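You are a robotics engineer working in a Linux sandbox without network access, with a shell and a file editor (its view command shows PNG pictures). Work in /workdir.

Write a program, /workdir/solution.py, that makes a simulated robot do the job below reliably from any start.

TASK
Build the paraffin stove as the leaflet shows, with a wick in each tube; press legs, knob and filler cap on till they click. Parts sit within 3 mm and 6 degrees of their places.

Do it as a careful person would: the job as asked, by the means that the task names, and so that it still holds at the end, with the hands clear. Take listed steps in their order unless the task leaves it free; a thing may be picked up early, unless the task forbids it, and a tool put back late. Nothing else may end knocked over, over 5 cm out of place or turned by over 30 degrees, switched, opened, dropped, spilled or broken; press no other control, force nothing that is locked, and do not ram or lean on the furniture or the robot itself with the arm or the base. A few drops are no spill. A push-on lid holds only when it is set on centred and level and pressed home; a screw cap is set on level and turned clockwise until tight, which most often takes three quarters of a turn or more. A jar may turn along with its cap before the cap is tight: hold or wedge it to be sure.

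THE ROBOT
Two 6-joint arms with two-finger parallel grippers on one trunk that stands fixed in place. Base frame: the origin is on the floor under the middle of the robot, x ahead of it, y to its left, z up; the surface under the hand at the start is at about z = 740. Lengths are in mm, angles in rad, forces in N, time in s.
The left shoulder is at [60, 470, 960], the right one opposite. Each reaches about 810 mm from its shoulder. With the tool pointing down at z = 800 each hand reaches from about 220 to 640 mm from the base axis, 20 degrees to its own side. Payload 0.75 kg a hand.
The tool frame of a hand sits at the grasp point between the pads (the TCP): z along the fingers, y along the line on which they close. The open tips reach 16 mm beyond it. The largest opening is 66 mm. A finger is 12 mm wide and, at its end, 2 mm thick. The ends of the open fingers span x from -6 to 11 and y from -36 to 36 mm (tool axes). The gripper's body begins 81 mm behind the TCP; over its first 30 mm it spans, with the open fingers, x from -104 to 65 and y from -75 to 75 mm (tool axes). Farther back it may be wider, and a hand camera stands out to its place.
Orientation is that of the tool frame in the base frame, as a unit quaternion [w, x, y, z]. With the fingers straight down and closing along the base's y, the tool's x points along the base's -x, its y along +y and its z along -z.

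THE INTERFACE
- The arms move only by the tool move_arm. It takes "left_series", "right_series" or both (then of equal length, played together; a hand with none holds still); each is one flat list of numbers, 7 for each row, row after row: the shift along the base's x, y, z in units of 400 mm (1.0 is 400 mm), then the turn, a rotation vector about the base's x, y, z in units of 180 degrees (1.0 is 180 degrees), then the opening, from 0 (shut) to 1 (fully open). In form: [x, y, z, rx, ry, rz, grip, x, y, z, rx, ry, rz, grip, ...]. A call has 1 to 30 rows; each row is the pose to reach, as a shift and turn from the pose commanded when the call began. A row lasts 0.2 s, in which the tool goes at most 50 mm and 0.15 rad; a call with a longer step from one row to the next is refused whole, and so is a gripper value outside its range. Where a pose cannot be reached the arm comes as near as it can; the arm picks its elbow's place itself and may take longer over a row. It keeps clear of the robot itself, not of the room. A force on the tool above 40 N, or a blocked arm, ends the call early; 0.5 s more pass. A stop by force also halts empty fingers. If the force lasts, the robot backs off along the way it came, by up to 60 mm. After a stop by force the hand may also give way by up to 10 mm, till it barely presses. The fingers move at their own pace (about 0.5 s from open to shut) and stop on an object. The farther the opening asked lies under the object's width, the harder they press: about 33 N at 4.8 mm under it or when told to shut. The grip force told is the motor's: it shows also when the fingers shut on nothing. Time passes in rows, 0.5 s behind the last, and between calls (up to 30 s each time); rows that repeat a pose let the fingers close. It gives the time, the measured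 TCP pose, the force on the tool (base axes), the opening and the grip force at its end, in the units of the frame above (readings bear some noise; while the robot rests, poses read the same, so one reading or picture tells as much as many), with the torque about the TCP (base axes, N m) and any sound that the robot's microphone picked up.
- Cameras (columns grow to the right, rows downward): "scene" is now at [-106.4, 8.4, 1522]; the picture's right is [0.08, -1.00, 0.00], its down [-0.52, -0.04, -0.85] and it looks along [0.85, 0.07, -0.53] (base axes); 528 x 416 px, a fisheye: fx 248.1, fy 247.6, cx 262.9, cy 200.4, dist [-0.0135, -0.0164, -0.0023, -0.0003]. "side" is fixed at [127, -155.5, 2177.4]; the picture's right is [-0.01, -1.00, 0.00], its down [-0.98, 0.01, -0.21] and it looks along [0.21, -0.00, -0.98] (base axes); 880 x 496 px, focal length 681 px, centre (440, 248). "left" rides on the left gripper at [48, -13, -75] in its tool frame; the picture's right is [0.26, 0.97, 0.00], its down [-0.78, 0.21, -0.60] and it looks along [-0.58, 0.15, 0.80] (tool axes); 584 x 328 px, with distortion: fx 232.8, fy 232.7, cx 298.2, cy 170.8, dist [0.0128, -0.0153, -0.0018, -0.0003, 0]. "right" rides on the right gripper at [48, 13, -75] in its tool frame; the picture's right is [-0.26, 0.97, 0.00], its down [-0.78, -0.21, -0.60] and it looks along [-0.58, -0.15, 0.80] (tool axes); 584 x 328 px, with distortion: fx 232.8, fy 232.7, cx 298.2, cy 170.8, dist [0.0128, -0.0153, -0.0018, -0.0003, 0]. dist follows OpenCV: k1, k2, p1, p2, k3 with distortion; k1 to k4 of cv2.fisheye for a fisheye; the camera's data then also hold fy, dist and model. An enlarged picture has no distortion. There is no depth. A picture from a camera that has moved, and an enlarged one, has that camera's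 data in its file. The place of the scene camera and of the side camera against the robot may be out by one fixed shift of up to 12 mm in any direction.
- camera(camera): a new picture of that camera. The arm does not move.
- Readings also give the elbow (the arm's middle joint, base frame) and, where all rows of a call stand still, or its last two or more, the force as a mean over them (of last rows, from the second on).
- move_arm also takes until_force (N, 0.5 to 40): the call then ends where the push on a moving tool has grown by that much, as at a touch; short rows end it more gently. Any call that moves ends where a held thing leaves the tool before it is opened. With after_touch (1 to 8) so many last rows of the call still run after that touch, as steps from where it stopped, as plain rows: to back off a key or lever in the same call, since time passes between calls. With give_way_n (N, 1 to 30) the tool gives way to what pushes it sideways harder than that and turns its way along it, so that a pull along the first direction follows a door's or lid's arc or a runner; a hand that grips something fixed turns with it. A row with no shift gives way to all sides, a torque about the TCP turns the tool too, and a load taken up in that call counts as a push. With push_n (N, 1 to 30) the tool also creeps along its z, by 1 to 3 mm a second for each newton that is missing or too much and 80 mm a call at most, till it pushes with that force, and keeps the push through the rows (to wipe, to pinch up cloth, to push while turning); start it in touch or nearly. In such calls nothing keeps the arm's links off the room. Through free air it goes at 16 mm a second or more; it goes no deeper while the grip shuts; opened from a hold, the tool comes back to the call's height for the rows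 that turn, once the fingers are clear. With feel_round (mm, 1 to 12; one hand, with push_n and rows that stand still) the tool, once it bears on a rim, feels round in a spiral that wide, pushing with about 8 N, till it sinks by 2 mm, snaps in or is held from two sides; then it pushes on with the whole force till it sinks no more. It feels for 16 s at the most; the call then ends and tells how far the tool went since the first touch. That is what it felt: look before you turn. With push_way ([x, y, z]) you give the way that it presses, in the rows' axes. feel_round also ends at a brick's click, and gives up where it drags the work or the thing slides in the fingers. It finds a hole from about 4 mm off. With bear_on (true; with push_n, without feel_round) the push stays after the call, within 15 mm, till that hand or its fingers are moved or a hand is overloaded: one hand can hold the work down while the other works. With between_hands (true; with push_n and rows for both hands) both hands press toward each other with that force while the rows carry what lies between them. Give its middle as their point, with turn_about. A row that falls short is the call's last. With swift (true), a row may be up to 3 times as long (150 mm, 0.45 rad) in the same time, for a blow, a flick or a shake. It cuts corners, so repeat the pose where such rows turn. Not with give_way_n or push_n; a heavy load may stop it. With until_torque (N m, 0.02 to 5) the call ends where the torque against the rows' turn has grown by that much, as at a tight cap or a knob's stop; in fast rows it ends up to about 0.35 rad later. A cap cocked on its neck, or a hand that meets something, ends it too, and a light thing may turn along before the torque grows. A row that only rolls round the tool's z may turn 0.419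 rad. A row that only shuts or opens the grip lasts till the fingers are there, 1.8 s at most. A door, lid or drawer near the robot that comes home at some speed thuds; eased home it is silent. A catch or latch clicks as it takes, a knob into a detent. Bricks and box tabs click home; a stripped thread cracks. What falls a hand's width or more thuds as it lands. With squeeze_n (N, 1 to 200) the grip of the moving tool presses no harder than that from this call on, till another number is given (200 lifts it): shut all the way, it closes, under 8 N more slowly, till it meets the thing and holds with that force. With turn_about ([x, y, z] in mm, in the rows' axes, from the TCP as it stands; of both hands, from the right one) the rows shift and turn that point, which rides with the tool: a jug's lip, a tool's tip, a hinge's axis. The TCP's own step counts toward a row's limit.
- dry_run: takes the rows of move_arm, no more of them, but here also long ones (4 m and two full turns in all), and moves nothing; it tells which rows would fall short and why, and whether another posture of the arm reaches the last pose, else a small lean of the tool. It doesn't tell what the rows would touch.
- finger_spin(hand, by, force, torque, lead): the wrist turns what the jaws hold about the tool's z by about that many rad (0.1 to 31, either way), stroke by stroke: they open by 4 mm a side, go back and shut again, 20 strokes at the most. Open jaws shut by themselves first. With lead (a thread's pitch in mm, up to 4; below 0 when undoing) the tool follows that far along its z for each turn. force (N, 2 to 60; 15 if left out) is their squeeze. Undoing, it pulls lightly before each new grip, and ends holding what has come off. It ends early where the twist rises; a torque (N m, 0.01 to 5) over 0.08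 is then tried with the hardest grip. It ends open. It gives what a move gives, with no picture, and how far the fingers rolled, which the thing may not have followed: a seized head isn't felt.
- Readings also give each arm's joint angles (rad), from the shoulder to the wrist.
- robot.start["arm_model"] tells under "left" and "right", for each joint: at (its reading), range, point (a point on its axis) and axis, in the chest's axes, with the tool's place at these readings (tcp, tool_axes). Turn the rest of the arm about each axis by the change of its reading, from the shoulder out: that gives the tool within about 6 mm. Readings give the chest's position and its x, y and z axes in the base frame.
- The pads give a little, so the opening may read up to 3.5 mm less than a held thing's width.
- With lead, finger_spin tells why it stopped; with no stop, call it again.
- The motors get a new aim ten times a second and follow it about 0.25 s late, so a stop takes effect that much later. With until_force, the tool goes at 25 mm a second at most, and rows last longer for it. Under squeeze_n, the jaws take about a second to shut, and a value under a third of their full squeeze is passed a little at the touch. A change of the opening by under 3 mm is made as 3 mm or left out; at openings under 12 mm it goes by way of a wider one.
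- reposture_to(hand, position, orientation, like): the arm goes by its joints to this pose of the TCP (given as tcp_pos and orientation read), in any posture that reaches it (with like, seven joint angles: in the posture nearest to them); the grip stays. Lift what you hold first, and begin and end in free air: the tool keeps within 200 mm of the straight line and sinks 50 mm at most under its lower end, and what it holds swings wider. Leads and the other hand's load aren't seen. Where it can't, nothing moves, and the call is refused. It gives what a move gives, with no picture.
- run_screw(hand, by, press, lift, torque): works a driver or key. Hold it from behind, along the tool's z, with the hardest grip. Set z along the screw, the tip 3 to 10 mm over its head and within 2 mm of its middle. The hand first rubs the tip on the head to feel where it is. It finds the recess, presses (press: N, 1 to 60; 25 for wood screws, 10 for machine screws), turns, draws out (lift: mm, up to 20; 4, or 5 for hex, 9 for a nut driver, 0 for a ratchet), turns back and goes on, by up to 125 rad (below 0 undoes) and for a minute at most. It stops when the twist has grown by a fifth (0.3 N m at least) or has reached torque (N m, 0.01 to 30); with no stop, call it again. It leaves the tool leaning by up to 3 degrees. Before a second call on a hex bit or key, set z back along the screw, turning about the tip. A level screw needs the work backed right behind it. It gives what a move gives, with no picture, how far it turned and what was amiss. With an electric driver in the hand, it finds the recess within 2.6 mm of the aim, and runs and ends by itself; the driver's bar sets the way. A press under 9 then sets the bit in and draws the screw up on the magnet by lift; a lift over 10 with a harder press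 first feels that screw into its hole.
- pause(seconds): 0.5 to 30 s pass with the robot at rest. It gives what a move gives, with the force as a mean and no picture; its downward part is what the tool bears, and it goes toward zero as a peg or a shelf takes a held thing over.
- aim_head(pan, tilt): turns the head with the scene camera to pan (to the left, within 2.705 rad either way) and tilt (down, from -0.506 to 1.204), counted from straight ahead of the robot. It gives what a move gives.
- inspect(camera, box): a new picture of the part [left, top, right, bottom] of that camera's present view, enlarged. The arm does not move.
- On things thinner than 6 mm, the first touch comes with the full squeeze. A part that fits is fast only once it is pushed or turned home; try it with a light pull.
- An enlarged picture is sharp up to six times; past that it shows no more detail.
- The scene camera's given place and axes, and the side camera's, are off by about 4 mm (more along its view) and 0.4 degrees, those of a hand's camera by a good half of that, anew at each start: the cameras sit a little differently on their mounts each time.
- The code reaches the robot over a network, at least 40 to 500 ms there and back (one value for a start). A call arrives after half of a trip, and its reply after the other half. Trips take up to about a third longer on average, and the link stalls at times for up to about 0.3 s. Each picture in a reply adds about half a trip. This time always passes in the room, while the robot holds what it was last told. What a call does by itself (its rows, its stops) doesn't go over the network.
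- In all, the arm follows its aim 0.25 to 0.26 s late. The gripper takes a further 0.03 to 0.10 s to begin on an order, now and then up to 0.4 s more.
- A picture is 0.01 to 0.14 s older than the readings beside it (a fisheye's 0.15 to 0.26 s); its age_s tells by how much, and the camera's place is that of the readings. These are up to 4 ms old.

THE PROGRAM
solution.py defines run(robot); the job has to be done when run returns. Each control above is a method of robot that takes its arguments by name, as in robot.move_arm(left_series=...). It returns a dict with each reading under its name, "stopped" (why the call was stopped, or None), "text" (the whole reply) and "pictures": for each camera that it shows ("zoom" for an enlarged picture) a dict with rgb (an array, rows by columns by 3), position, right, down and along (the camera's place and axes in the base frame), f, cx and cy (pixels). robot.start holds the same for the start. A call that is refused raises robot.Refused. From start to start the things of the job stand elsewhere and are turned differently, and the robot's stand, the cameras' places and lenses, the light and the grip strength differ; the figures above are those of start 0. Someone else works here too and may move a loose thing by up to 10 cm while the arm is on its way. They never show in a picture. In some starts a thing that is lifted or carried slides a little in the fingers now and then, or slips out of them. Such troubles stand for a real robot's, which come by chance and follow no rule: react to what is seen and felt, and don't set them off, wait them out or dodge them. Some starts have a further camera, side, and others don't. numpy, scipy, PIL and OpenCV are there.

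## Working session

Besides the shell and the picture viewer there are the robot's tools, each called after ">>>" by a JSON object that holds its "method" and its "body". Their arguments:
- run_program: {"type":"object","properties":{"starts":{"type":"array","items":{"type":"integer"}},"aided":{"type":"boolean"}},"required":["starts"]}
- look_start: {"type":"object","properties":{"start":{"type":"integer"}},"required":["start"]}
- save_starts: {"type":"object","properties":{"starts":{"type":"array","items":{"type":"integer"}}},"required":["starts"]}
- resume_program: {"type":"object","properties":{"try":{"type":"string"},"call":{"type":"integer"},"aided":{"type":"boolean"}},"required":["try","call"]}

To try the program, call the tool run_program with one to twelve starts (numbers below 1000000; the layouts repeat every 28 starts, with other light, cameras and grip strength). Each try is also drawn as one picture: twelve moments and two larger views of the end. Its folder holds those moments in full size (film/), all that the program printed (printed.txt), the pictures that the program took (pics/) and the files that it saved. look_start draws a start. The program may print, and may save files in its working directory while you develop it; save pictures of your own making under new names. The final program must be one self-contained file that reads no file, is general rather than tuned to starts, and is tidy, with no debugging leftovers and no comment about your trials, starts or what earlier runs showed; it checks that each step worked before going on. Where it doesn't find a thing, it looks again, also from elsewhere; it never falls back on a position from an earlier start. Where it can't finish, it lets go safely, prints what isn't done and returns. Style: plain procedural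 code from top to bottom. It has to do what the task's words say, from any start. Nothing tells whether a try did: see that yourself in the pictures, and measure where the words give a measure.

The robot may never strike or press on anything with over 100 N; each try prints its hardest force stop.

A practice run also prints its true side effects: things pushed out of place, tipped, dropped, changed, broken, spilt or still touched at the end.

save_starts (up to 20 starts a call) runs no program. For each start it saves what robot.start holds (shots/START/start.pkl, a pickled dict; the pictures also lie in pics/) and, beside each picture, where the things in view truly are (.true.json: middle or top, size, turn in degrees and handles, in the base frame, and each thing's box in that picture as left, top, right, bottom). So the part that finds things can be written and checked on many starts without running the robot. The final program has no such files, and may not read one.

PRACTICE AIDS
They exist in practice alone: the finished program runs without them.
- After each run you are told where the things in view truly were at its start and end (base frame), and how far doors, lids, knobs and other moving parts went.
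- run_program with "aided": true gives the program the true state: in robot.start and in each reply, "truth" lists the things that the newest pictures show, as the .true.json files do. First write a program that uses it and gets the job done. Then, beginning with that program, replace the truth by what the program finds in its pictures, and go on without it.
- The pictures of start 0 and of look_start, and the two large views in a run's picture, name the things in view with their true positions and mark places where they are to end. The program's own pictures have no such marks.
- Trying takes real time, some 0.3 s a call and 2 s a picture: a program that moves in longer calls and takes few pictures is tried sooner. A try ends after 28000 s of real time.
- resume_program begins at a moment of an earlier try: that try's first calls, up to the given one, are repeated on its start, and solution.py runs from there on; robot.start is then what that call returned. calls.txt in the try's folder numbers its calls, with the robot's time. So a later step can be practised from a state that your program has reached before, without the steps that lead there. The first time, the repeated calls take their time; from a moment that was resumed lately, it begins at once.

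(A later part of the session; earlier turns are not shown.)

```bash
cd /workdir && cat src/f_find.py
```

```text
# ---------------------------------------------------------------- finding things

BOARD_TOP = 752.
UPRIGHT = [np.eye(4)]
PARTS = (('wick rack', WICK_RACK), ('leg rack', LEG_RACK), ('pot stand', STAND), ('wind shield', SHIELD),
         ('outer sleeve', OUTER), ('inner sleeve', INNER), ('flame spreader', SPREADER), ('filler cap', CAP), ('knob', KNOB))


def add_thing(name, shape, pose=None):
    WORLD.things.append(Record(name=name, shape=shape, pose=pose, last=None, not_at=[], arm=None, hold=None, failures=0,
                               detours=0, missed=False, home=None, examined=False, fast=False, tumbled=shape is KNOB))
    return WORLD.things[-1]


def flip(shape):
    return shift(0, 0, shape.height) @ spin(0, np.pi)


def lying(shape):
    """The ways in which a part can lie on its side, whichever end is which."""
    side = shift(-shape.height / 2, 0, shape.radius) @ spin(1, np.pi / 2)
    turns = np.arange(0, np.pi, np.clip(4 / shape.height, 0.1, 0.4)) if shape.height > 0.8 * shape.radius else []
    return [spin(2, a) @ side for a in turns]


def stances(shape):
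    """The ways in which a part can rest on a level surface: upright, on its head and on its side."""
    return UPRIGHT + [flip(shape)] * (shape not in REVERSIBLE) + lying(shape)


def sweep(shape, stance, pic, area, others, most):
    """Likely places of the model in the area (x0, x1, y0, y1), standing as in the given pose."""
    cell = max(0.1 * (camera_pose(pic)[2, 3] - stance[2, 3]), 35)
    found = []
    for x in np.arange(area[0] + cell / 2, area[1] + cell / 2, cell):
        for y in np.arange(area[2] + cell / 2, area[3] + cell / 2, cell):
            T = shift(x, y, 0) @ stance
            if not in_frame(pic, pixels(pic, carry(T, shape.middle)), -20):
                continue
            s = sightings(shape, T, pic, others)
            if len(s.uv) < 10:
                continue
            blur, stride = (3 if shape.radius * s.scale > 20 else 1.5), len(s.uv) // 90 + 1
            steps = np.arange(-cell / 2, cell / 2, blur / s.scale)
            moves = np.dstack(np.meshgrid(steps, steps)).reshape(-1, 2)
            uv = s.uv[::stride] + np.tensordot(moves, s.J[::stride, :, :2], (-1, -1))
            merit = edge_score(pic, uv, s.normals[::stride], blur).mean(-1) * len(s.uv) / (len(s.uv) + 15)
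            if shape.colour:
                inside = pixels(pic, carry(T, core(shape))) + (moves @ s.J[:, :, :2].mean(0).T)[:, None]
                merit += 2 * tint(shape, pic, inside).mean(-1)
            found += [(merit[i], shift(*moves[i], 0) @ T, pic) for i in np.argsort(-merit)[:20]]
    return distinct(found, shape, most)


def distinct(found, shape, most):
    best, spacing = [], max(10, 0.3 * shape.radius)
    for entry in sorted(found, key=lambda f: -f[0]):
        if len(best) < most and all(norm(carry(entry[1] - b[1], shape.middle)) > spacing for b in best):
            best.append(entry)
    return best


def judge(shape, seen):
    """A fit's worth by its edges, by how much of it shows, and by its colour."""
    inside = carry(seen.pose, core(shape))
    colour = np.mean([np.sort(tint(shape, s.pic, pixels(s.pic, inside)))[3:].mean() for s in seen.seen])
    return seen.score * seen.count / (seen.count + 8) * min(4 * seen.seen[0].share, 1) + min(3 * colour, colour)


def vacant(points, thing):
    """Which points lie outside all other things, where a part could be."""
    free = distance(points, room(thing, WORLD.board)) > -1
    for t in WORLD.things:
        if t.pose is not None and not t.arm and t.shape in (TANK, INNER, OUTER, SHIELD) and t is not thing:
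            p = carry(inv(t.pose), points)
            free &= (norm(p[..., :2]) > min(t.shape.radius, 105)) | (p[..., 2] > t.shape.height)
    return free


def grounded(shape, seen):
    """A fit's pose, slid along the line of sight till the part just rests on the board or the table."""
    ray = unit(camera_pose(seen.seen[0].pic)[:3, 3] - carry(seen.pose, shape.middle))
    moves = np.outer(np.arange(-8, 12, 0.5), ray)
    floor = pack([(BOARD, WORLD.board.pose), (TABLE, WORLD.table.pose)])
    first = np.argmax(distance(carry(seen.pose, shape.beads) + moves[:, None], floor).min(1) > -0.2)
    return shift(moves[first]) @ seen.pose if first else seen.pose


def resting_ways(thing):
    """How the thing may stand or lie on the board, and how far it may be off from that."""
    if thing.shape in (WICK_RACK, LEG_RACK):
        return UPRIGHT, slack([5, 5, 0.3], [0.1, 0.1, 2])
    if thing.shape is STAND:
        levels = (12,) if thing.last is None else (8, 22, 36)
        ways = [shift(0, 0, level) @ spin(2, a * DEG) for level in levels for a in range(-60, 60, 15)]
        return ways, slack([5, 5, 1], [0.5, 0.5, 5]) if thing.last is None else slack(6, 6)
    tumbled = thing.tumbled or thing.shape in SLENDER or len(thing.not_at) > 1
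    ways = [shift(0, 0, -3) @ way for way in (stances(thing.shape) if tumbled else UPRIGHT)]
    return ways, slack([5, 5, 4], 18 if thing.shape.height < 30 else 12)


def search(thing, tiles, least, shunned=()):
    """Looks for the thing within the tiles (picture, area), and notes its place if a fit is worth that much."""
    shape, others, best = thing.shape, screens(thing, margin=2.5), None
    ways, doubt = resting_ways(thing)
    floor = WORLD.board.pose.copy()
    floor[:2, 3] = 0

    def possible(T):
        middle = carry(T, shape.middle)
        return vacant(middle, thing) and all(norm(middle - p) > 12 for p in shunned)

    found = [entry for pic, area in tiles for way in ways for entry in sweep(shape, floor @ way, pic, area, others, 4)]
    for _, T, pic in distinct([f for f in found if possible(f[1])], shape, 5):
        seen = fit(shape, T, doubt, [pic], others)
        if seen.count and judge(shape, seen) > least and possible(seen.pose):
            least, best = judge(shape, seen), seen
    if best:
        thing.pose = best.pose if shape in (WICK_RACK, LEG_RACK, STAND) else grounded(shape, best)
        stock(thing)
    return best is not None


def stock(thing):
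    """Adds what comes with a thing: the wicks or legs in a rack, the battens under the pot stand."""
    for rack, name, shape, holes in (WICK_RACK, 'wick', WICK, WICK_HOLES), (LEG_RACK, 'leg', LEG, LEG_HOLES):
        for x, y in holes if thing.shape is rack else ():
            add_thing(name, shape, thing.pose @ shift(x, y, 0))
    if thing.shape is STAND and thing.last is None:
        add_thing('battens', BATTENS, thing.pose)


def work_area(x0=-270, x1=240, y0=-510, y1=420):
    x, y = WORLD.board.pose[:2, 3]
    return x + x0, x + x1, y + y0, y + y1


def overview():
    """Enlarged pictures from the scene camera that together cover the work area."""
    tiles = []
    for x0, x1 in (-270, -50), (-50, 240):
        for y0, y1 in (-510, -200), (-200, 110), (110, 420):
            area = work_area(x0, x1, y0, y1)
            corners = [[x, y, WORLD.board.pose[2, 3] + z] for x in area[:2] for y in area[2:] for z in (0, 60)]
            tiles.append((zoom(None, corners, 30), area))
    return tiles


def stove():
    """The tank with all that sits on it, as one model in the tank's frame."""
    solids, rings, sides, wires = [], [], [], []
    for part in WORLD.built:
        shape, T = part.shape, inv(WORLD.tank.pose) @ part.pose

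        def at(z):
            return carry(T, z * UP)

        solids += [(T @ S, half, inner) for S, half, inner in shape.solids]
        rings += [(r, at(z)[2], *carry(T, [x, y, z])[:2]) for r, z, x, y in shape.rings]
        sides += [(r, at(low)[2], at(high)[2], *carry(T, [x, y, high])[:2]) for r, low, high, x, y in shape.sides]
        wires += [(r, at(z)[2], *at(z)[:2]) for r, z, _, _ in shape.wires]
    return model(solids, rings, sides, TANK.lines, wires)


def move_stove(pose):
    change = pose @ inv(WORLD.tank.pose)
    for part in WORLD.built:
        part.pose = change @ part.pose


def find_stove():
    """Finds the tank and what sits on it by the scene camera, anywhere on the board."""
    shape, level, others = stove(), WORLD.tank.pose[2, 3], pack([(CART, np.eye(4))])
    pic = zoom(None, [[x, y, level] for x in (330, 680) for y in (-330, 330)], 10)
    fits = []
    for _, T, _ in sweep(shape, shift(0, 0, level), pic, (345, 680, -320, 320), others, 3):
        close = zoom(None, carry(T, shape.middle), 140)
        close.doubt = 0.1 if WORLD.doubtful else close.doubt
        doubt = slack([6, 6, 0.1 if WORLD.doubtful else 3], [0.3, 0.3, 5])
        fits += [fit(shape, T @ spin(2, turn * DEG), doubt, [close], others) for turn in range(-45, 46, 15)]
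        seen = max(fits, key=lambda s: s.score)
        if seen.score > 0.45:
            WORLD.doubtful = False
            return move_stove(swing(seen.pose[:3, 2], UP, carry(seen.pose, shape.middle)) @ seen.pose)
    raise Trouble('the tank was not found')


def survey():
    """Notes where the board, the racks and the parts are, as far as the scene camera can see them."""
    tiles = overview()
    WORLD.board.pose = fit(BOARD, WORLD.board.pose, slack([8, 8, 0.1], [0.01, 0.01, 1]), [pic for pic, _ in tiles],
                           screens()).pose
    for thing in [t for t in WORLD.things if t.pose is None]:
        search(thing, tiles, 0.35, thing.not_at)


def visible(points, pic, camera, others):
    ahead = carry(inv(camera), points)[:, 2] > 40
    return ahead & in_frame(pic, pixels(pic, points, camera), 15) & ~blocked(points, camera[:3, 3], others)


def scout(thing):
    """Searches with the hands' cameras: first where the scene camera cannot see, and where the thing last was."""
    x0, x1, y0, y1 = work_area(x1=200)
    spots = np.array([(x, y, WORLD.board.pose[2, 3] + 8) for x in np.arange(x0 + 30, x1, 18) for y in np.arange(y0, y1, 18)])
    others = screens(thing)
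    spots = spots[vacant(spots, thing) & (distance(spots, others) > 6)]
    weights = np.where(blocked(spots, camera_pose(WORLD.scene)[:3, 3], others), 1, 0.03)
    weights *= np.where(spots[:, 0] < WORLD.tank.pose[0, 3] + 70, 1, 0.1)
    if thing.last is not None:
        weights += np.exp(-norm(spots[:, :2] - thing.last[:2]) / 60)
    for _ in range(12):
        options = []
        for target in RNG.choice(spots, 10, p=weights / weights.sum()):
            for arm in [a for a in WORLD.arms if not a.load]:
                for q in lookouts(arm, target, (230, 340), (0, 40 * DEG), count=150, spare=60)[:3]:
                    camera = tool_pose(arm, q) @ arm.mount
                    shown = visible(spots, arm.whole, camera, others) & (norm(spots - target) < 170)
                    options.append((weights[shown].sum(), arm, q, shown))
        if not options:
            continue
        _, arm, q, shown = max(options, key=lambda o: o[0])
        travel(arm, q)
        open_wide(arm)
        low, high = spots[shown].min(0) - 9, spots[shown].max(0) + 9
        pic = zoom(arm, spots[shown], 20 + thing.shape.radius / 2)
        if search(thing, [(pic, (low[0], high[0], low[1], high[1]))], 0.42):
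            return
        weights[shown] *= 0.02
    raise Trouble(f'the {thing.name} was not found')


def find_missing():
    """Looks for whatever is missing: by the scene camera with the arms out of its view, then by the hands'."""
    if WORLD.doubtful or any(t.pose is None for t in WORLD.things):
        for arm in WORLD.arms:
            park(arm, insist=False)
        if WORLD.doubtful:
            find_stove()
        survey()
    for thing in [t for t in WORLD.things if t.pose is None]:
        scout(thing)


def begin(robot):
    """Raises both arms out of the view and takes stock of the table."""
    WORLD.robot = robot
    WORLD.arms = [make_arm(side, robot.start) for side in ('left', 'right')]
    for arm in WORLD.arms:
        arm.whole = develop(robot.start['pictures'][arm.side], arm)
        find_mount(arm, arm.whole)
    for arm in WORLD.arms:
        hop(arm, np.r_[arm.q[0], arm.rest[1:3], arm.q[3:]])
        hop(arm, arm.rest)
    take(robot.aim_head(pan=0., tilt=0.9))
    WORLD.scene = photograph(None)
    WORLD.tank = add_thing('tank', TANK, shift(0, 0, BOARD_TOP))
    WORLD.built = [WORLD.tank]
    find_stove()
    WORLD.board, WORLD.table = add_thing('board', BOARD, WORLD.tank.pose), add_thing('table', TABLE, WORLD.tank.pose)
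    for name, shape in PARTS:
        add_thing(name, shape)
    survey()
```

```bash
cd /workdir && cat src/g_plan.py
```

```text
# ---------------------------------------------------------------- planning grips

def grips_on(shape, spots, tilts):
    """Grips (tool pose, thickness, merit) at the spots (azimuth, radius, height, thickness, demerit), with the tool
    leaning by the tilts, of which the first is best. What may lie flat has further grips with the very fingertips,
    the knob also by its ends, and the pot stand by its faces."""
    options = [(spot, (0, tilt, roll), 0) for spot in spots for tilt in tilts for roll in (0, 180)]
    if shape in SLENDER + (KNOB,):
        depth = min(shape.radius - 1.2, 4)
        options += [(spots[0], (0, tilt, roll), 6 - (depth - 5.5 * abs(np.cos(tilt * DEG))) / np.sin(tilt * DEG))
                    for tilt in (45, 55, 65, 77, 90, 105, 120) for roll in (0, 180)]
    if shape is KNOB:
        options += [((0, 0, 12, 24, 1), (0, tilt, roll), 0) for tilt in (80, 90, 100) for roll in (90, 270)]
    if shape is STAND:
        options += [((a, 84, 2, 4, -4.5), (way, 90, roll), 0)
                    for a in range(0, 120, 8) for way in (-115, -90, -65) for roll in (90, 270)]
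    return [(spin(2, a * DEG) @ shift(0, r, h) @ heading(*np.radians(angles)) @ shift(-PAD - back * UP), thickness,
             -abs(abs(angles[1]) - tilts[0]) / 20 - demerit - min(3 * back, 4))
            for (a, r, h, thickness, demerit), angles, back in options]


def craft(shape, spots, tilts, lift, start, hovers, entry, weight, short=0., aside=0., press=(), symmetry=24):
    """How a part is handled. It is lifted by lift and brought to start mm over its seat, from aside where the burner
    is in the way. It is watched at the hovers, engages at entry, is pressed with those forces and is let go at short.
    The small parts can also be gripped with the fingers barely open."""
    solids, options = pack([(shape, np.eye(4))]), []
    for grip, thickness, merit in grips_on(shape, spots, tilts):
        opened = FINGERS + np.outer(np.sign(FINGERS[:, 1]), [0, min(thickness + 13, 66) / 2, 0, 0])
        balls = np.vstack([opened, GRIPPER])
        if (distance(carry(grip, balls[:, :3]), solids) - balls[:, 3]).min() > 2:
            options += [(grip, thickness, merit - (13 - play) / 3, min(thickness + play, 66))
                        for play in ((13, 6) if shape in SMALL else (13,))]
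    grips, widths, merit, openings = map(np.array, zip(*options))
    shape.craft = Record(grips=grips, widths=widths, merit=merit, openings=openings, lift=lift, start=start,
                         hovers=hovers, entry=entry, weight=weight, short=short, aside=aside, press=press,
                         turns=spin(2, np.arange(symmetry) * 2 * np.pi / symmetry))


FORCES = (11, 16, 20, 24, 27, 30)
LEANS = (0, 15, -15, 28, -28, 40, -40, 50, -50, 60, -60)
craft(KNOB, [(0, 0, 14, 19, 0)], (45, 0, 15, 30, 55, 65, 75, 85, 95, 110, 135), 50, 45, [24], 14, 0.1, press=FORCES)
craft(CAP, [(0, 0, 11, 29, 0), (0, 0, 14, 29, 3)], (20, 0, 10, 30, 40, 50, 60, 70, 135), 50, 23, [21], 11.5, 0.3,
      aside=35, press=FORCES[:3])
craft(WICK, [(0, 0, 73, 8, 0)], (60, 20, 30, 40, 50, 70, 80), 60, 101, [76], 66, 0.05, short=10, symmetry=60)
craft(INNER, [(0, 0, 66, 56, 0)], (50, 20, 30, 40, 60, 70, 80), 50, 53, [28], 9, 0.6)
craft(OUTER, [(0, 48.6, 79, 2, 0), (0, 48.6, 83, 2, 2)], LEANS, 50, 102, [100, 20], 6, 1.1)
craft(SHIELD, [(0, 69.2, 81, 2, 0), (0, 69.2, 85, 2, 2)], LEANS, 50, 107, [105, 20], 6, 1.6)
craft(SPREADER, [(0, 0, 21, 14, 0)], (30, 0, 15, 40, 50, 60, 70), 50, 43, [18], 8, 0.8)
craft(LEG, [(0, 0, 161, 10, 0), (0, 0, 167, 10, 4), (0, 0, 175, 7.5, 9)], (60, 30, 40, 50, 70, 80, 90), 70, 54, [32], 22, 1.,
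      press=FORCES, symmetry=48)
craft(STAND, [(a, 78, h, 44, demerit) for a in range(0, 120, 8) for h, demerit in ((-3.5, -2), (-1, 0), (3, 14))], LEANS,
      50, 42, [20], 11, 4., symmetry=3)


def ways_round(thing):
    """The turns of a part about itself for which its grips serve as well, and the skew of each in degrees: a small
    part that lies flat may be met askew, since the jaws turn it."""
    shape, pose, turns = thing.shape, pose_of(thing), thing.shape.craft.turns
    if thing.arm or abs(pose[2, 2]) > 0.7 or shape is STAND:
        return turns, np.zeros(len(turns))
    turns = spin(2, np.arctan2(-pose[2, 1], -pose[2, 0])) @ turns
    if shape in REVERSIBLE:
        turns = np.vstack([turns, turns @ flip(shape)])
    if shape not in SMALL:
        return turns, np.zeros(len(turns))
    turns = np.vstack([turns[:1] @ spin(2, np.radians([-8, 8])), turns[:5], turns[-4:]])
    skews = np.array([0, -14, 14, -28, 28])
    yaws = np.array([inv(pose) @ twist(np.r_[0, 0, 0, UP * skew * DEG], carry(pose, shape.middle)) @ pose for skew in skews])
    return (yaws[:, None] @ turns).reshape(-1, 4, 4), np.repeat(np.abs(skews), len(turns))


def pick_stroke(grasp, shape):
    """Tool poses from the first look to the lifted part; a small part is lifted partly back the way the hand came."""
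    way = unit(UP - 2 * (shape in SMALL) * grasp[..., :3, 2] * [1, 1, 0] / 3)
    return np.stack([grasp @ shift(0, 0, -70), grasp @ shift(0, 0, -25), grasp, shift(20 * way) @ grasp,
                     shift(shape.craft.lift * way) @ grasp], -3)


def place_stroke(seat, grips, craft):
    """Tool poses from above the seat to where the empty hand is clear again."""
    seated = seat @ craft.turns @ grips[:, None]
    start = craft.start * UP + craft.aside * unit((seat - WORLD.tank.pose)[:3, 3] * [1, 1, 0])
    low = shift(craft.short * UP) @ seated
    return np.stack([shift(start) @ seated, shift(min(craft.hovers[0], craft.short + 50) * UP) @ seated,
                     low, low @ shift(0, 0, -20), low @ shift(0, 0, -55)], -3)


def rate(arm, strokes, solids, openings, needs, ease=0.04, alone=True):
    """Joint angles for the strokes (by grip and turn), with either bend of the wrist, and how roomy and easy each
    is. Needs is the room wanted at each pose of a stroke; 0 lets the fingertips come close to the board."""
    q = np.stack([solve(arm, strokes, bend) for bend in (1, -1)], -3)
    merit = np.full(q.shape[:-2], -np.inf)
    able = reachable(q, ease).all(-1) & (np.abs(np.diff(q, axis=-2)).max((-1, -2)) < 0.9)
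    good, openings = q[able], np.broadcast_to(np.expand_dims(openings, -1), able.shape)[able]
    if len(good):
        spare = np.full(len(good), 8.)
        for i in 2, 0, 4, 1, 3:
            left = spare > -1.5
            if left.any():
                least = clearance(arm, good[left, i], solids, width=openings[left], alone=alone)
                spare[left] = np.minimum(spare[left], least - needs[i] if needs[i] else 2.5 * least)
        strain = (np.maximum(stretch(good) - 555, 0) / 8 + 10 * np.maximum(0.55 - np.abs(good[..., 4]), 0)
                  + 2 * np.maximum(np.abs(good[..., 3]) - 1.3, 0)).max(-1)
        roominess = np.interp(spare, [-1.5, 0, 1, 3, 8], [-12, -7, -4.5, -2.2, 0.3])
        merit[able] = np.where(spare > -1.5, roominess - strain, -np.inf)
    return q.reshape(len(strokes), -1, 5, 6), merit.reshape(len(strokes), -1)


def rate_places(arm, thing, seat, grips, widths):
    craft, held = thing.shape.craft, thing.arm is arm
    needs = np.array([12, 4, 3, 3, 12]) - 1.5 * held
    needs[2] *= seat[2, 3] > WORLD.board.pose[2, 3] + 35
    openings = np.minimum(widths + 10, 63)[:, None]
    return rate(arm, place_stroke(seat, grips, craft), room(thing), openings, needs, -0.02 if held else 0.04)


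def plan_place(thing, seat):
    """The best postures for bringing a held part to the seat, or None."""
    places, merit = rate_places(thing.arm, thing, seat, inv(thing.hold)[None], np.array([thing.arm.width + 1]))
    merit = merit[0] - 0.8 * norm(places[0, :, 0, 3:] - thing.arm.q[3:])
    return Record(merit=merit.max(), postures=places[0, merit.argmax()]) if merit.max() > -np.inf else None


def rate_picks(thing):
    """For each free hand, the grips in which it can pick the part up, with the best few postures for each."""
    craft, (turns, skews), options = thing.shape.craft, ways_round(thing), []
    strokes = pick_stroke(pose_of(thing) @ turns @ craft.grips[:, None], thing.shape)
    openings = craft.openings[:, None] + 0.28 * skews
    for arm in [a for a in WORLD.arms if a is not thing.arm]:
        picks, merit = rate(arm, strokes, room(thing, margin=2), openings, (10, 3, 0, 2, 8), alone=not thing.arm)
        merit = merit + craft.merit[:, None] - np.repeat(skews, 2) / 7
        usable = np.nonzero(merit.max(1) > -np.inf)[0]
        if len(usable):
            best = usable[:, None], np.argsort(-merit[usable], 1)[:, :16]
            pads, lenses = (carry(strokes[best[0], best[1] // 2, i], p) for i, p in ((2, PAD), (1, arm.mount[:3, 3])))
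            view = distance(np.linspace(0.88 * pads + 0.12 * lenses, lenses, 14), screens(thing)).min(0)
            options.append(Record(arm=arm, usable=usable, picks=picks[best], skews=skews[best[1] // 2],
                                  merit=merit[best] - np.interp(view, [3, 12], [7, 0])))
    return options


def plan_transfer(thing, seat, options=None):
    """The best hand, grip and postures for picking the part up on its way to the seat, or None."""
    craft, best = thing.shape.craft, None
    for option in rate_picks(thing) if options is None else options:
        places, place_merit = rate_places(option.arm, thing, seat, craft.grips[option.usable], craft.widths[option.usable])
        swirl = norm(option.picks[:, :, None, 4, 3:] - places[:, None, :, 0, 3:])
        merit = option.merit[:, :, None] + place_merit[:, None] - 0.8 * swirl + (option.arm is WORLD.worker)
        merit += RNG.normal(0, min(0.7 * thing.failures, 2), option.merit.shape)[..., None]
        g, i, _ = np.unravel_index(merit.argmax(), merit.shape)
        if merit.max() > (best.merit if best else -np.inf):
            k = option.usable[g]
            best = Record(merit=merit.max(), thing=thing, arm=option.arm, grip=craft.grips[k], width=craft.widths[k],
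                          pick=option.picks[g, i], skew=option.skews[g, i],
                          opening=craft.openings[k] + 0.28 * option.skews[g, i])
    return best


def free_places(thing):
    """Poses in which the part could rest on the board, clear of everything else; for the pot stand, its battens."""
    shape, others = thing.shape, room(thing, WORLD.board, WORLD.table)
    if shape is STAND:
        yield from (t.pose @ spin(2, a * DEG) for t in WORLD.things if t.shape is BATTENS for a in range(0, 120, 10))
    ways = lying(shape) if shape in SLENDER else UPRIGHT * 12 + lying(shape) * (shape in SMALL)
    for _ in range(600):
        place = shift(RNG.uniform(-190, 120), RNG.uniform(-360, 360), 0) @ ways[RNG.integers(len(ways))]
        beads = carry(place, shape.beads)
        on_board = (beads[:, :2] > [-200, -370]).all() and (beads[:, :2] < [130, 370]).all()
        if on_board and distance(carry(WORLD.board.pose, beads), others).min() > 18:
            yield WORLD.board.pose @ place


def onward_merit(thing, place, seat):
    """How well the part could be taken from that place to its seat."""
    pose, arm = thing.pose, thing.arm
    thing.pose, thing.arm = place, None
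    plan = plan_transfer(thing, seat)
    thing.pose, thing.arm = pose, arm
    return plan.merit if plan else -45 + 5 * place[2, 2]


def plan_stopover(thing, seat):
    """The best of some places on the board where the part can be set down for a better grip, or None."""
    plans, best, options = [], None, None if thing.arm else rate_picks(thing)
    for place in free_places(thing):
        plan = plan_place(thing, place) if thing.arm else plan_transfer(thing, place, options)
        if plan:
            plan.place = place
            plans.append(plan)
        if len(plans) == 24:
            break
    for plan in sorted(plans, key=lambda p: -p.merit)[:12]:
        if best is None or plan.merit - 5 > best.total:
            plan.total = plan.merit + (0 if seat is None else onward_merit(thing, plan.place, seat))
            best = plan if best is None or plan.total > best.total else best
    return best


def place_in_air(shape):
    top = RNG.uniform([280, -120, 1040], [420, 120, 1110])
    return shift(top - shape.height * UP) @ spin(2, RNG.uniform(0, 2 * np.pi))


def plan_offer(thing, seat):
    """The best way to pick the part up for handing it over to a hand that reaches its seat, or None. On a sleeve
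    the giver has to lean well aside, to leave room for the taker."""
    craft, options = thing.shape.craft, rate_picks(thing)
    for option in options:
        option.merit += rate_places(other(option.arm), thing, seat, craft.grips, craft.widths)[1].max()
        if thing.shape is not STAND:
            option.merit += 1.5 - 20 * (-craft.grips[option.usable, 2, 2:3] > 0.8)
    plans = [plan_transfer(thing, place_in_air(thing.shape), options) for _ in range(10)]
    return max(filter(None, plans), key=lambda p: p.merit, default=None)


def plan_meeting(thing, seat):
    """The posture in which the held part is best offered to the other hand."""
    giver, now, options = thing.arm, thing.arm.q, []
    for _ in range(12 if thing.shape is STAND else 30):
        there = plan_place(thing, place_in_air(thing.shape))
        if there:
            giver.q = there.postures[2]
            onward = plan_transfer(thing, seat)
            giver.q = now
            options += [(there.merit + onward.merit, there.postures[2])] if onward else []
    if not options:
        raise Trouble(f'the {thing.name} cannot be handed over')
    return max(options, key=lambda option: option[0])[1]
```

```bash
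cd /workdir && cat src/h_work.py
```

```text
# ---------------------------------------------------------------- picking up

def doubt_about(thing, pose):
    """How far a thing that stands or lies about may be from this pose."""
    shape, first_look = thing.shape, thing.tumbled and not thing.examined
    if thing.arm or shape is STAND and thing.last is not None:
        return slack(4, 3)
    if shape is STAND:
        return slack([4, 4, 1.5], [0.7, 0.7, 2])
    if shape in SLENDER and pose[2, 2] > 0.97:
        return slack([3.5, 3.5, 1], 0.01) + slack(0.01, [1.5, 1.5, 0.01], pose[:3, 3])
    tilt = 14 if shape in SMALL else 9 if first_look else 5
    return slack([6, 6, 5] if first_look else [4, 4, 2], 0.01) + slack(0.01, [tilt, tilt, 0.01], axes=pose[:3, :3])


def tumbles(thing):
    """The poses that a part may have, about the same middle, if it has fallen over."""
    shape = thing.shape
    if shape is STAND or shape in SLENDER or thing.examined or thing.arm or not thing.tumbled:
        return []
    ways = stances(shape) + [way @ flip(shape) for way in [thing.pose] + lying(shape) if shape not in REVERSIBLE]
    return [shift(carry(thing.pose - way, shape.middle)) @ way for way in ways]


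def refit(thing, pics):
    """Corrects the place of a thing that stands or lies about; tells whether the pictures show it."""
    shape, others = thing.shape, screens(thing)
    fits = [fit(shape, pose, doubt_about(thing, pose), pics, others) for pose in [thing.pose] + tumbles(thing)]
    seen = max(fits, key=lambda s: s.score * s.count / (s.count + 8))
    if seen.score < (0.55 if shape is KNOB else 0.42) or seen.count < 20:
        return False
    if shape is LEG and thing.tumbled and not thing.examined:
        doubt = slack([0.7, 0.7, 4], 0.3, axes=seen.pose[:3, :3])
        ends = [fit(LEG_ENDS, pose, doubt, pics, others) for pose in (seen.pose, seen.pose @ flip(LEG))]
        seen = max(ends, key=lambda s: s.score + 0.1 * s.pose[2, 2])
    thing.pose = seen.pose
    if thing.arm:
        thing.hold = inv(tool_pose(thing.arm)) @ seen.pose
    return True


def examine(thing):
    """Looks closely at a thing, and from another side if it is not made out."""
    target, others = carry(thing.pose, thing.shape.middle), screens(thing)
    marks = carry(thing.pose, thing.shape.beads)
    reach = 125 + 1.5 * max(thing.shape.radius, thing.shape.height / 2)
    views = []
    for _ in range(2):
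        options = []
        for arm in WORLD.arms:
            for q in lookouts(arm, target, (reach, reach + 110), (0, 50 * DEG), count=600)[:40]:
                eye = (tool_pose(arm, q) @ arm.mount)[:3, 3]
                merit = (-3 * blocked(marks, eye, others).mean() - norm(eye - target) / 300 - 0.08 * norm(q - arm.q)
                         + sum(2 * min(norm(unit(eye - target) - view), 0.6) for view in views))
                options.append((merit, arm, q, unit(eye - target)))
        if not options:
            break
        _, arm, q, view = max(options, key=lambda o: o[0])
        open_wide(arm)
        travel(arm, q)
        steady(arm)
        views.append(view)
        thing.examined = refit(thing, [zoom(arm, marks, 14)])
        if thing.examined:
            return
    lose(thing, 'is no longer where it was')


def make_room(arm, postures):
    """Takes the other arm away if it stands near any of these postures."""
    if apart(arm, *arm_balls(arm, postures, load=load_of(arm))).min() < 45:
        park(other(arm))


def pick_up(plan):
    """Closes in on the part, looking twice, and lifts it off the board or out of the other hand."""
    thing, arm, giver = plan.thing, plan.arm, plan.thing.arm
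    planned = pose_of(thing)
    grasp = inv(planned) @ tool_pose(arm, plan.pick[2])
    if not giver:
        make_room(arm, plan.pick)
    travel(arm, plan.pick[0])
    set_grip(arm, plan.opening)
    pics, arm.retreat = [], tool_pose(arm)
    for back in (25, 0):
        thing.pose = pose_of(thing)
        marks = carry(thing.pose, thing.shape.beads)
        pics.append(zoom(arm, marks[norm(marks - carry(thing.pose, grasp[:3, 3])) < 150], 12))
        pics[-1].doubt = 0.25
        if not refit(thing, pics):
            if giver:
                raise Trouble(f'the {thing.name} cannot be made out in the other hand')
            lose(thing, 'is no longer where it was')
        change = gap(thing.pose, planned, grasp[:3, 3])
        tight = clearance(arm, solve(arm, thing.pose @ grasp), room(thing), alone=True) < -2.5
        if norm(change[:3]) > 10 or norm(change[3:]) > 12 * DEG or tight:
            raise Trouble(f'the {thing.name} lies otherwise than it seemed')
        miss = go(arm, thing.pose @ grasp @ shift(0, 0, -back), 3. if back else 1.5, free=back > 0)
    if miss > 4 or not max(plan.width - 5, 1) < set_grip(arm, 0) < plan.width + 3 + 0.25 * plan.skew:
        set_grip(arm, plan.opening)
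        raise Trouble(f'the fingers missed the {thing.name}')
    off_centre = carry(inv(tool_pose(arm)) @ thing.pose @ grasp, PAD) - PAD
    thing.home = None if giver else thing.pose
    thing.hold, thing.arm = shift(off_centre * [1, 0, 1]) @ inv(plan.grip), arm
    arm.load, arm.bearing, WORLD.worker = thing, True, arm
    arm.retreat = None if giver else pick_stroke(tool_pose(arm), thing.shape)[4]
    withdraw(arm)
    if giver:
        release(giver)
        park(giver)


def hand_over(thing, seat):
    """Passes the held part to the other hand."""
    posture = plan_meeting(thing, seat)
    park(other(thing.arm))
    travel(thing.arm, posture)
    steady(thing.arm)
    plan = plan_transfer(thing, seat)
    if plan is None:
        raise Trouble(f'the {thing.name} cannot be handed over')
    pick_up(plan)


# ---------------------------------------------------------------- watching a part go in


def register(pic):
    """Corrects a picture's place by the stove in it, so that what it shows is measured against the stove."""
    shape, pose, others = stove(), WORLD.tank.pose, screens(*WORLD.built)
    pic.doubt = 0.
    for doubt in slack(1.2 if pic.arm else 2.5, 0.35), slack(5, 1.2):
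        seen = fit(shape, pose, doubt, [pic], others)
        if seen.score > 0.4 and seen.count > 30:
            pic.fix, pic.doubt = pose @ inv(seen.pose), 0.15
            return True
    return False


def stove_view():
    corners = carry(WORLD.tank.pose, [[x, y, z] for x in (-100, 100) for y in (-100, 100) for z in (30, 200)])
    return zoom(None, corners, 10)


def align_scene():
    """Sets the scene camera's place right by the tank, so that it shows from now on whether the stove has moved."""
    pic = stove_view()
    if register(pic):
        WORLD.scene_fix = pic.fix @ WORLD.scene_fix


def follow_stove():
    """Checks by the scene camera that the stove still stands where it did."""
    pic, pose = stove_view(), WORLD.tank.pose
    pic.doubt = 0.1
    for doubt in slack([1.5, 1.5, 0.01], [0.01, 0.01, 0.6]), slack([7, 7, 0.01], [0.01, 0.01, 3]):
        seen = fit(stove(), pose, doubt, [pic], screens(*WORLD.built))
        if seen.count < 120:
            return
        if seen.score > 0.42:
            return move_stove(seen.pose)
    WORLD.doubtful = True
    raise Trouble('the stove is no longer where it was')


def seat_marks(thing, seat):
    """The foot of the part, and the mouth that it has to enter."""
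    foot = thing.shape.beads[thing.shape.beads[:, 2] < 1] * [1.05, 1.05, 1]
    return np.vstack([carry(pose_of(thing), foot + 2 * UP), carry(seat, foot + (thing.shape.craft.entry + 1) * UP)])


def shown_share(marks, camera, others, balls):
    eye, ahead = camera[:3, 3], unit(carry(inv(camera), marks))
    return 1 - (blocked(marks, eye, others) | shaded(marks, eye, *balls) | (np.abs(ahead[:, 1]) > 0.55)).mean()


def stance_now():
    return [(a, a.q, a.width) for a in WORLD.arms]


def watch_from(arm, thing, marks, postures, eyes):
    """Sets the free arm's camera where it sees the marks well, across the views so far, and out of the way."""
    others, target, carrier = screens(thing), marks.mean(0), other(arm)
    reach = 150 + 0.9 * thing.shape.radius
    options = lookouts(arm, target, (reach, reach + 150), (35 * DEG, 85 * DEG), count=2500, spare=40)
    options = np.vstack([arm.q, options[:150]])
    balls = arm_balls(arm, options)
    options = options[np.min([apart(arm, *balls, q) for q in postures], 0) > 45]
    hand, merits = arm_balls(carrier, carrier.q), []
    flat = np.array([1, 1, 0.15 if thing.shape in SLENDER else 0.7])
    for q in options:
        camera = tool_pose(arm, q) @ arm.mount
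        view = unit(target - camera[:3, 3])
        across = min([norm(np.cross(unit((target - e) * flat), unit(view * flat))) for e in eyes] + [0.75])
        merits.append(4 * shown_share(marks, camera, others, hand) + 3 * across - abs(view[2] + 0.45)
                      - abs(norm(target - camera[:3, 3]) - reach) / 250 - max(stretch(q) - 555, 0) / 40
                      - 9 * (view @ camera[:3, :3] @ [0, -0.25, 0.97] < 0.965)
                      - 0.1 * norm(q - arm.q) + 0.35 * np.array_equal(q, arm.q))
    for best in [options[i] for i in np.argsort(merits)[::-1][:4] if merits[i] > 0.5]:
        if np.array_equal(best, arm.q):
            return True
        if route(arm, best):
            travel(arm, best)
            set_grip(arm, 66) if arm.grip < 1 else steady(arm)
            return True
    return False


def stove_picture(arm, thing, marks):
    """A picture of the part and its surroundings on the stove, if the stove is recognised in it."""
    pic = zoom(arm, marks, max(42 - thing.shape.radius, 18))
    return [pic] if register(pic) else []


def foot_doubt(seen, shape):
    lever = seen.pose[:3, 3] - carry(seen.pose, shape.middle)
    foot = np.c_[np.eye(3), np.cross(lever, np.eye(3))]
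    return np.sqrt(np.linalg.eigvalsh((foot @ seen.cover @ foot.T)[:2, :2]).max())


def measure(thing, seat, postures):
    """Finds how the held part hangs in the fingers and against the stove, by views from several sides; by more of
    them once the part has missed its seat."""
    arm, shape, tool, pose = thing.arm, thing.shape, tool_pose(thing.arm), pose_of(thing)
    marks, others, balls = seat_marks(thing, seat), screens(thing), robot_balls(stance_now())
    body = carry(pose, shape.beads[shape.beads[:, 2] < 95])
    pics, found = [], None
    if shown_share(marks, camera_pose(WORLD.scene), others, balls) > 0.4:
        pics += stove_picture(None, thing, np.vstack([marks, body]))
    if shown_share(body, tool @ arm.mount, others, balls) > 0.3 and (not pics or shape.radius > 20):
        pics += stove_picture(arm, thing, np.vstack([marks, body]))
    for look in range(3):
        if watch_from(other(arm), thing, marks, postures, [camera_pose(p)[:3, 3] for p in pics if p.arm or not look]):
            for pic in stove_picture(other(arm), thing, np.vstack([marks, body])):
                creep = tool_pose(arm) @ inv(tool)
                pic.fix = inv(creep) @ pic.fix
                pics.append(pic)
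        for wide in (1, 3) if pics else ():
            doubt = slack(1, 0.3) + slack(wide * np.array([1.5, 0.5, 1.5]), wide * np.array([2, 3.5, 2]),
                                          carry(tool, PAD), tool[:3, :3])
            seen = fit(shape, pose, doubt, pics, others)
            if seen.score > (0.42 if found is None or wide == 1 else found.score + 0.04) and seen.count > 25:
                found = seen
            if seen.score > 0.6:
                break
        if found and foot_doubt(found, shape) < 0.7 and (look or not thing.missed):
            break
    if found is None and not pics:
        WORLD.doubtful = True
        raise Trouble('the stove is no longer where it was')
    if found is None:
        raise Trouble(f'the {thing.name} cannot be made out in the fingers')
    thing.hold = inv(tool) @ found.pose


def aligned(thing, seat):
    """The tool's pose that has the held part in its seat, with the least turn from where it is now."""
    return nearest_seat(thing, seat) @ inv(thing.hold)


def nearest_seat(thing, seat):
    pose = pose_of(thing)
    if thing.shape is STAND:
        return min(seat @ thing.shape.craft.turns, key=lambda T: norm(gap(T, pose)[3:]))
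    goal = swing(pose[:3, 2], seat[:3, 2], np.zeros(3)) @ pose
    goal[:3, 3] = seat[:3, 3]
    return goal


def height_over(thing, seat):
    return (pose_of(thing) - seat)[2, 3]


def align(thing, seat, hover, postures):
    """Holds the part straight over its seat, as the cameras confirm."""
    arm, craft = thing.arm, thing.shape.craft
    for _ in range(4):
        go(arm, shift(hover * UP) @ aligned(thing, seat), 3., thing.hold[:3, 3])
        measure(thing, seat, postures)
        low = solve(arm, shift(craft.short * UP) @ aligned(thing, seat))
        if clearance(arm, low, room(thing), alone=True) < -1 or not reachable(low, -0.08):
            raise Trouble(f'the {thing.name} has shifted in the fingers')
        miss = gap(shift(hover * UP) @ aligned(thing, seat), tool_pose(arm), thing.hold[:3, 3])
        if norm(miss[:2]) < 6 and norm(miss[3:]) < 6 * DEG:
            return
    raise Trouble(f'the {thing.name} does not come over its seat')


def enter(thing, seat):
    """Lets the part's foot into the mouth of its seat; if it sits on the rim, it is rubbed about a little."""
    arm, craft = thing.arm, thing.shape.craft
    foot = thing.hold[:3, 3]
    go(arm, shift((craft.entry + 5) * UP) @ aligned(thing, seat), 1.2, foot)
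    deep = shift((craft.entry - 8) * UP) @ aligned(thing, seat)
    for aside in [np.zeros(3)] + [polar(r, a + r) for r in (1.5, 3) for a in np.arange(4) * np.pi / 2]:
        glide(arm, shift(aside) @ deep, 3, free=False)
        if height_over(thing, seat) < craft.entry - 3.5:
            return True
    return False


def press(arm, thing, home, forces):
    """Pushes straight down towards the tool pose at which the part is home, ever harder, till it clicks."""
    for force in forces:
        if thing.fast:
            break
        q = solve(arm, shift(max((tool_pose(arm) - home)[2, 3] - 3, 0) * UP) @ home)
        way = -np.sign(jacobian(arm, q, PAD)[2]) * [0, 1, 1, 0, 1, 0]
        if play(arm, [aim_for(arm, q, 0.6 * way) + strain_for(arm, q, PAD, -force * UP)] * 4)['stopped']:
            break
    steady(arm)
    return thing.fast


def let_go(arm):
    thing, arm.load = arm.load, None
    if thing.arm is arm:
        thing.pose, thing.arm = pose_of(thing), None
    set_grip(arm, arm.width + 11)


def release(arm):
    """Opens the fingers and draws the hand back."""
    let_go(arm)
    arm.retreat = tool_pose(arm) @ shift(0, 0, -55)
    withdraw(arm)


def tamp(thing, seat):
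    """Lets go of a small part that sits on its seat, and presses on its top with the shut fingers."""
    arm, shape, held = thing.arm, thing.shape, aligned(thing, seat)
    tips = carry(inv(thing.hold), FINGERS[:, :3])
    rise = shape.height - (tips[:, 2] - FINGERS[:, 3])[norm(tips[:, :2]) < 0.7 * shape.radius].min()
    above = shift((rise + 8) * UP) @ held
    let_go(arm)
    go(arm, above, 1.5, free=False)
    arm.retreat = above @ shift(0, 0, -40)
    if set_grip(arm, 0) < 3:
        go(arm, above, 1.2)
        glide(arm, shift(rise * UP) @ held, 3, free=False)
        press(arm, thing, shift(rise * UP) @ held, FORCES)
        glide(arm, above, 5, free=False)
    withdraw(arm)


def put_in(thing, seat, postures):
    """Carries the held part to its seat and fits it there."""
    arm, craft = thing.arm, thing.shape.craft
    make_room(arm, postures)
    travel(arm, postures[0])
    for hover in craft.hovers + craft.hovers[-1:]:
        align(thing, seat, hover, postures)
        if hover > craft.hovers[-1]:
            continue
        arm.retreat = shift(hover * UP) @ aligned(thing, seat)
        if enter(thing, seat) or thing.fast:
            arm.bearing = False
            glide(arm, shift((craft.short - 2) * UP) @ aligned(thing, seat), 6, free=False)
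            if not craft.press or press(arm, thing, aligned(thing, seat), craft.press):
                return release(arm)
            if thing.shape in SMALL:
                return tamp(thing, seat)
        thing.missed = True
    raise Trouble(f'the {thing.name} does not go home')


def set_down(thing, seat):
    """Sets the held part down on the board, where it can best be taken on to the seat."""
    arm, plan = thing.arm, plan_stopover(thing, seat)
    if plan is None:
        raise Trouble(f'there is no place for the {thing.name}')
    make_room(arm, plan.postures)
    travel(arm, plan.postures[0])
    go(arm, shift(8 * UP) @ aligned(thing, plan.place), 2.)
    arm.bearing = False
    glide(arm, shift(-2 * UP) @ aligned(thing, plan.place), 3, free=False)
    release(arm)
    thing.pose = nearest_seat(thing, plan.place)


def in_place(thing, seat):
    miss = gap(nearest_seat(thing, seat), thing.pose, thing.shape.middle)
    return norm(miss[:3] * [1, 1, 0.8]) < 2.6 and norm(miss[3:]) < 4 * DEG


def seated(thing, seat):
    """Looks at the part that was let go, from elsewhere too if in doubt; tells whether it sits in its place."""
    shape, others, balls = thing.shape, screens(thing), robot_balls(stance_now())
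    guess, watcher = nearest_seat(thing, seat), other(WORLD.worker)
    marks = carry(guess, shape.beads)
    marks = marks[~blocked(marks, marks.mean(0) + 500 * UP, others)]
    pics, found = [], False
    for arm in watcher, WORLD.worker, None:
        camera = tool_pose(arm) @ arm.mount if arm else camera_pose(WORLD.scene)
        if len(pics) < 2 and shown_share(marks, camera, others, balls) > 0.3:
            pics += stove_picture(arm, thing, marks)
    for look in range(3):
        if look and watch_from(watcher, thing, marks, [WORLD.worker.q], [camera_pose(p)[:3, 3] for p in pics]):
            pics += stove_picture(watcher, thing, marks)
        for doubt in (slack([1, 1, 3], [1.5, 1.5, 0.5]), slack([3, 3, 8], [5, 5, 1])) if pics else ():
            seen = fit(shape, guess, doubt, pics, others)
            if seen.score > 0.42:
                thing.pose, found = seen.pose, True
                break
        if found and (look or in_place(thing, seat)):
            return in_place(thing, seat)
    lose(thing, 'is not seen in its place')
```

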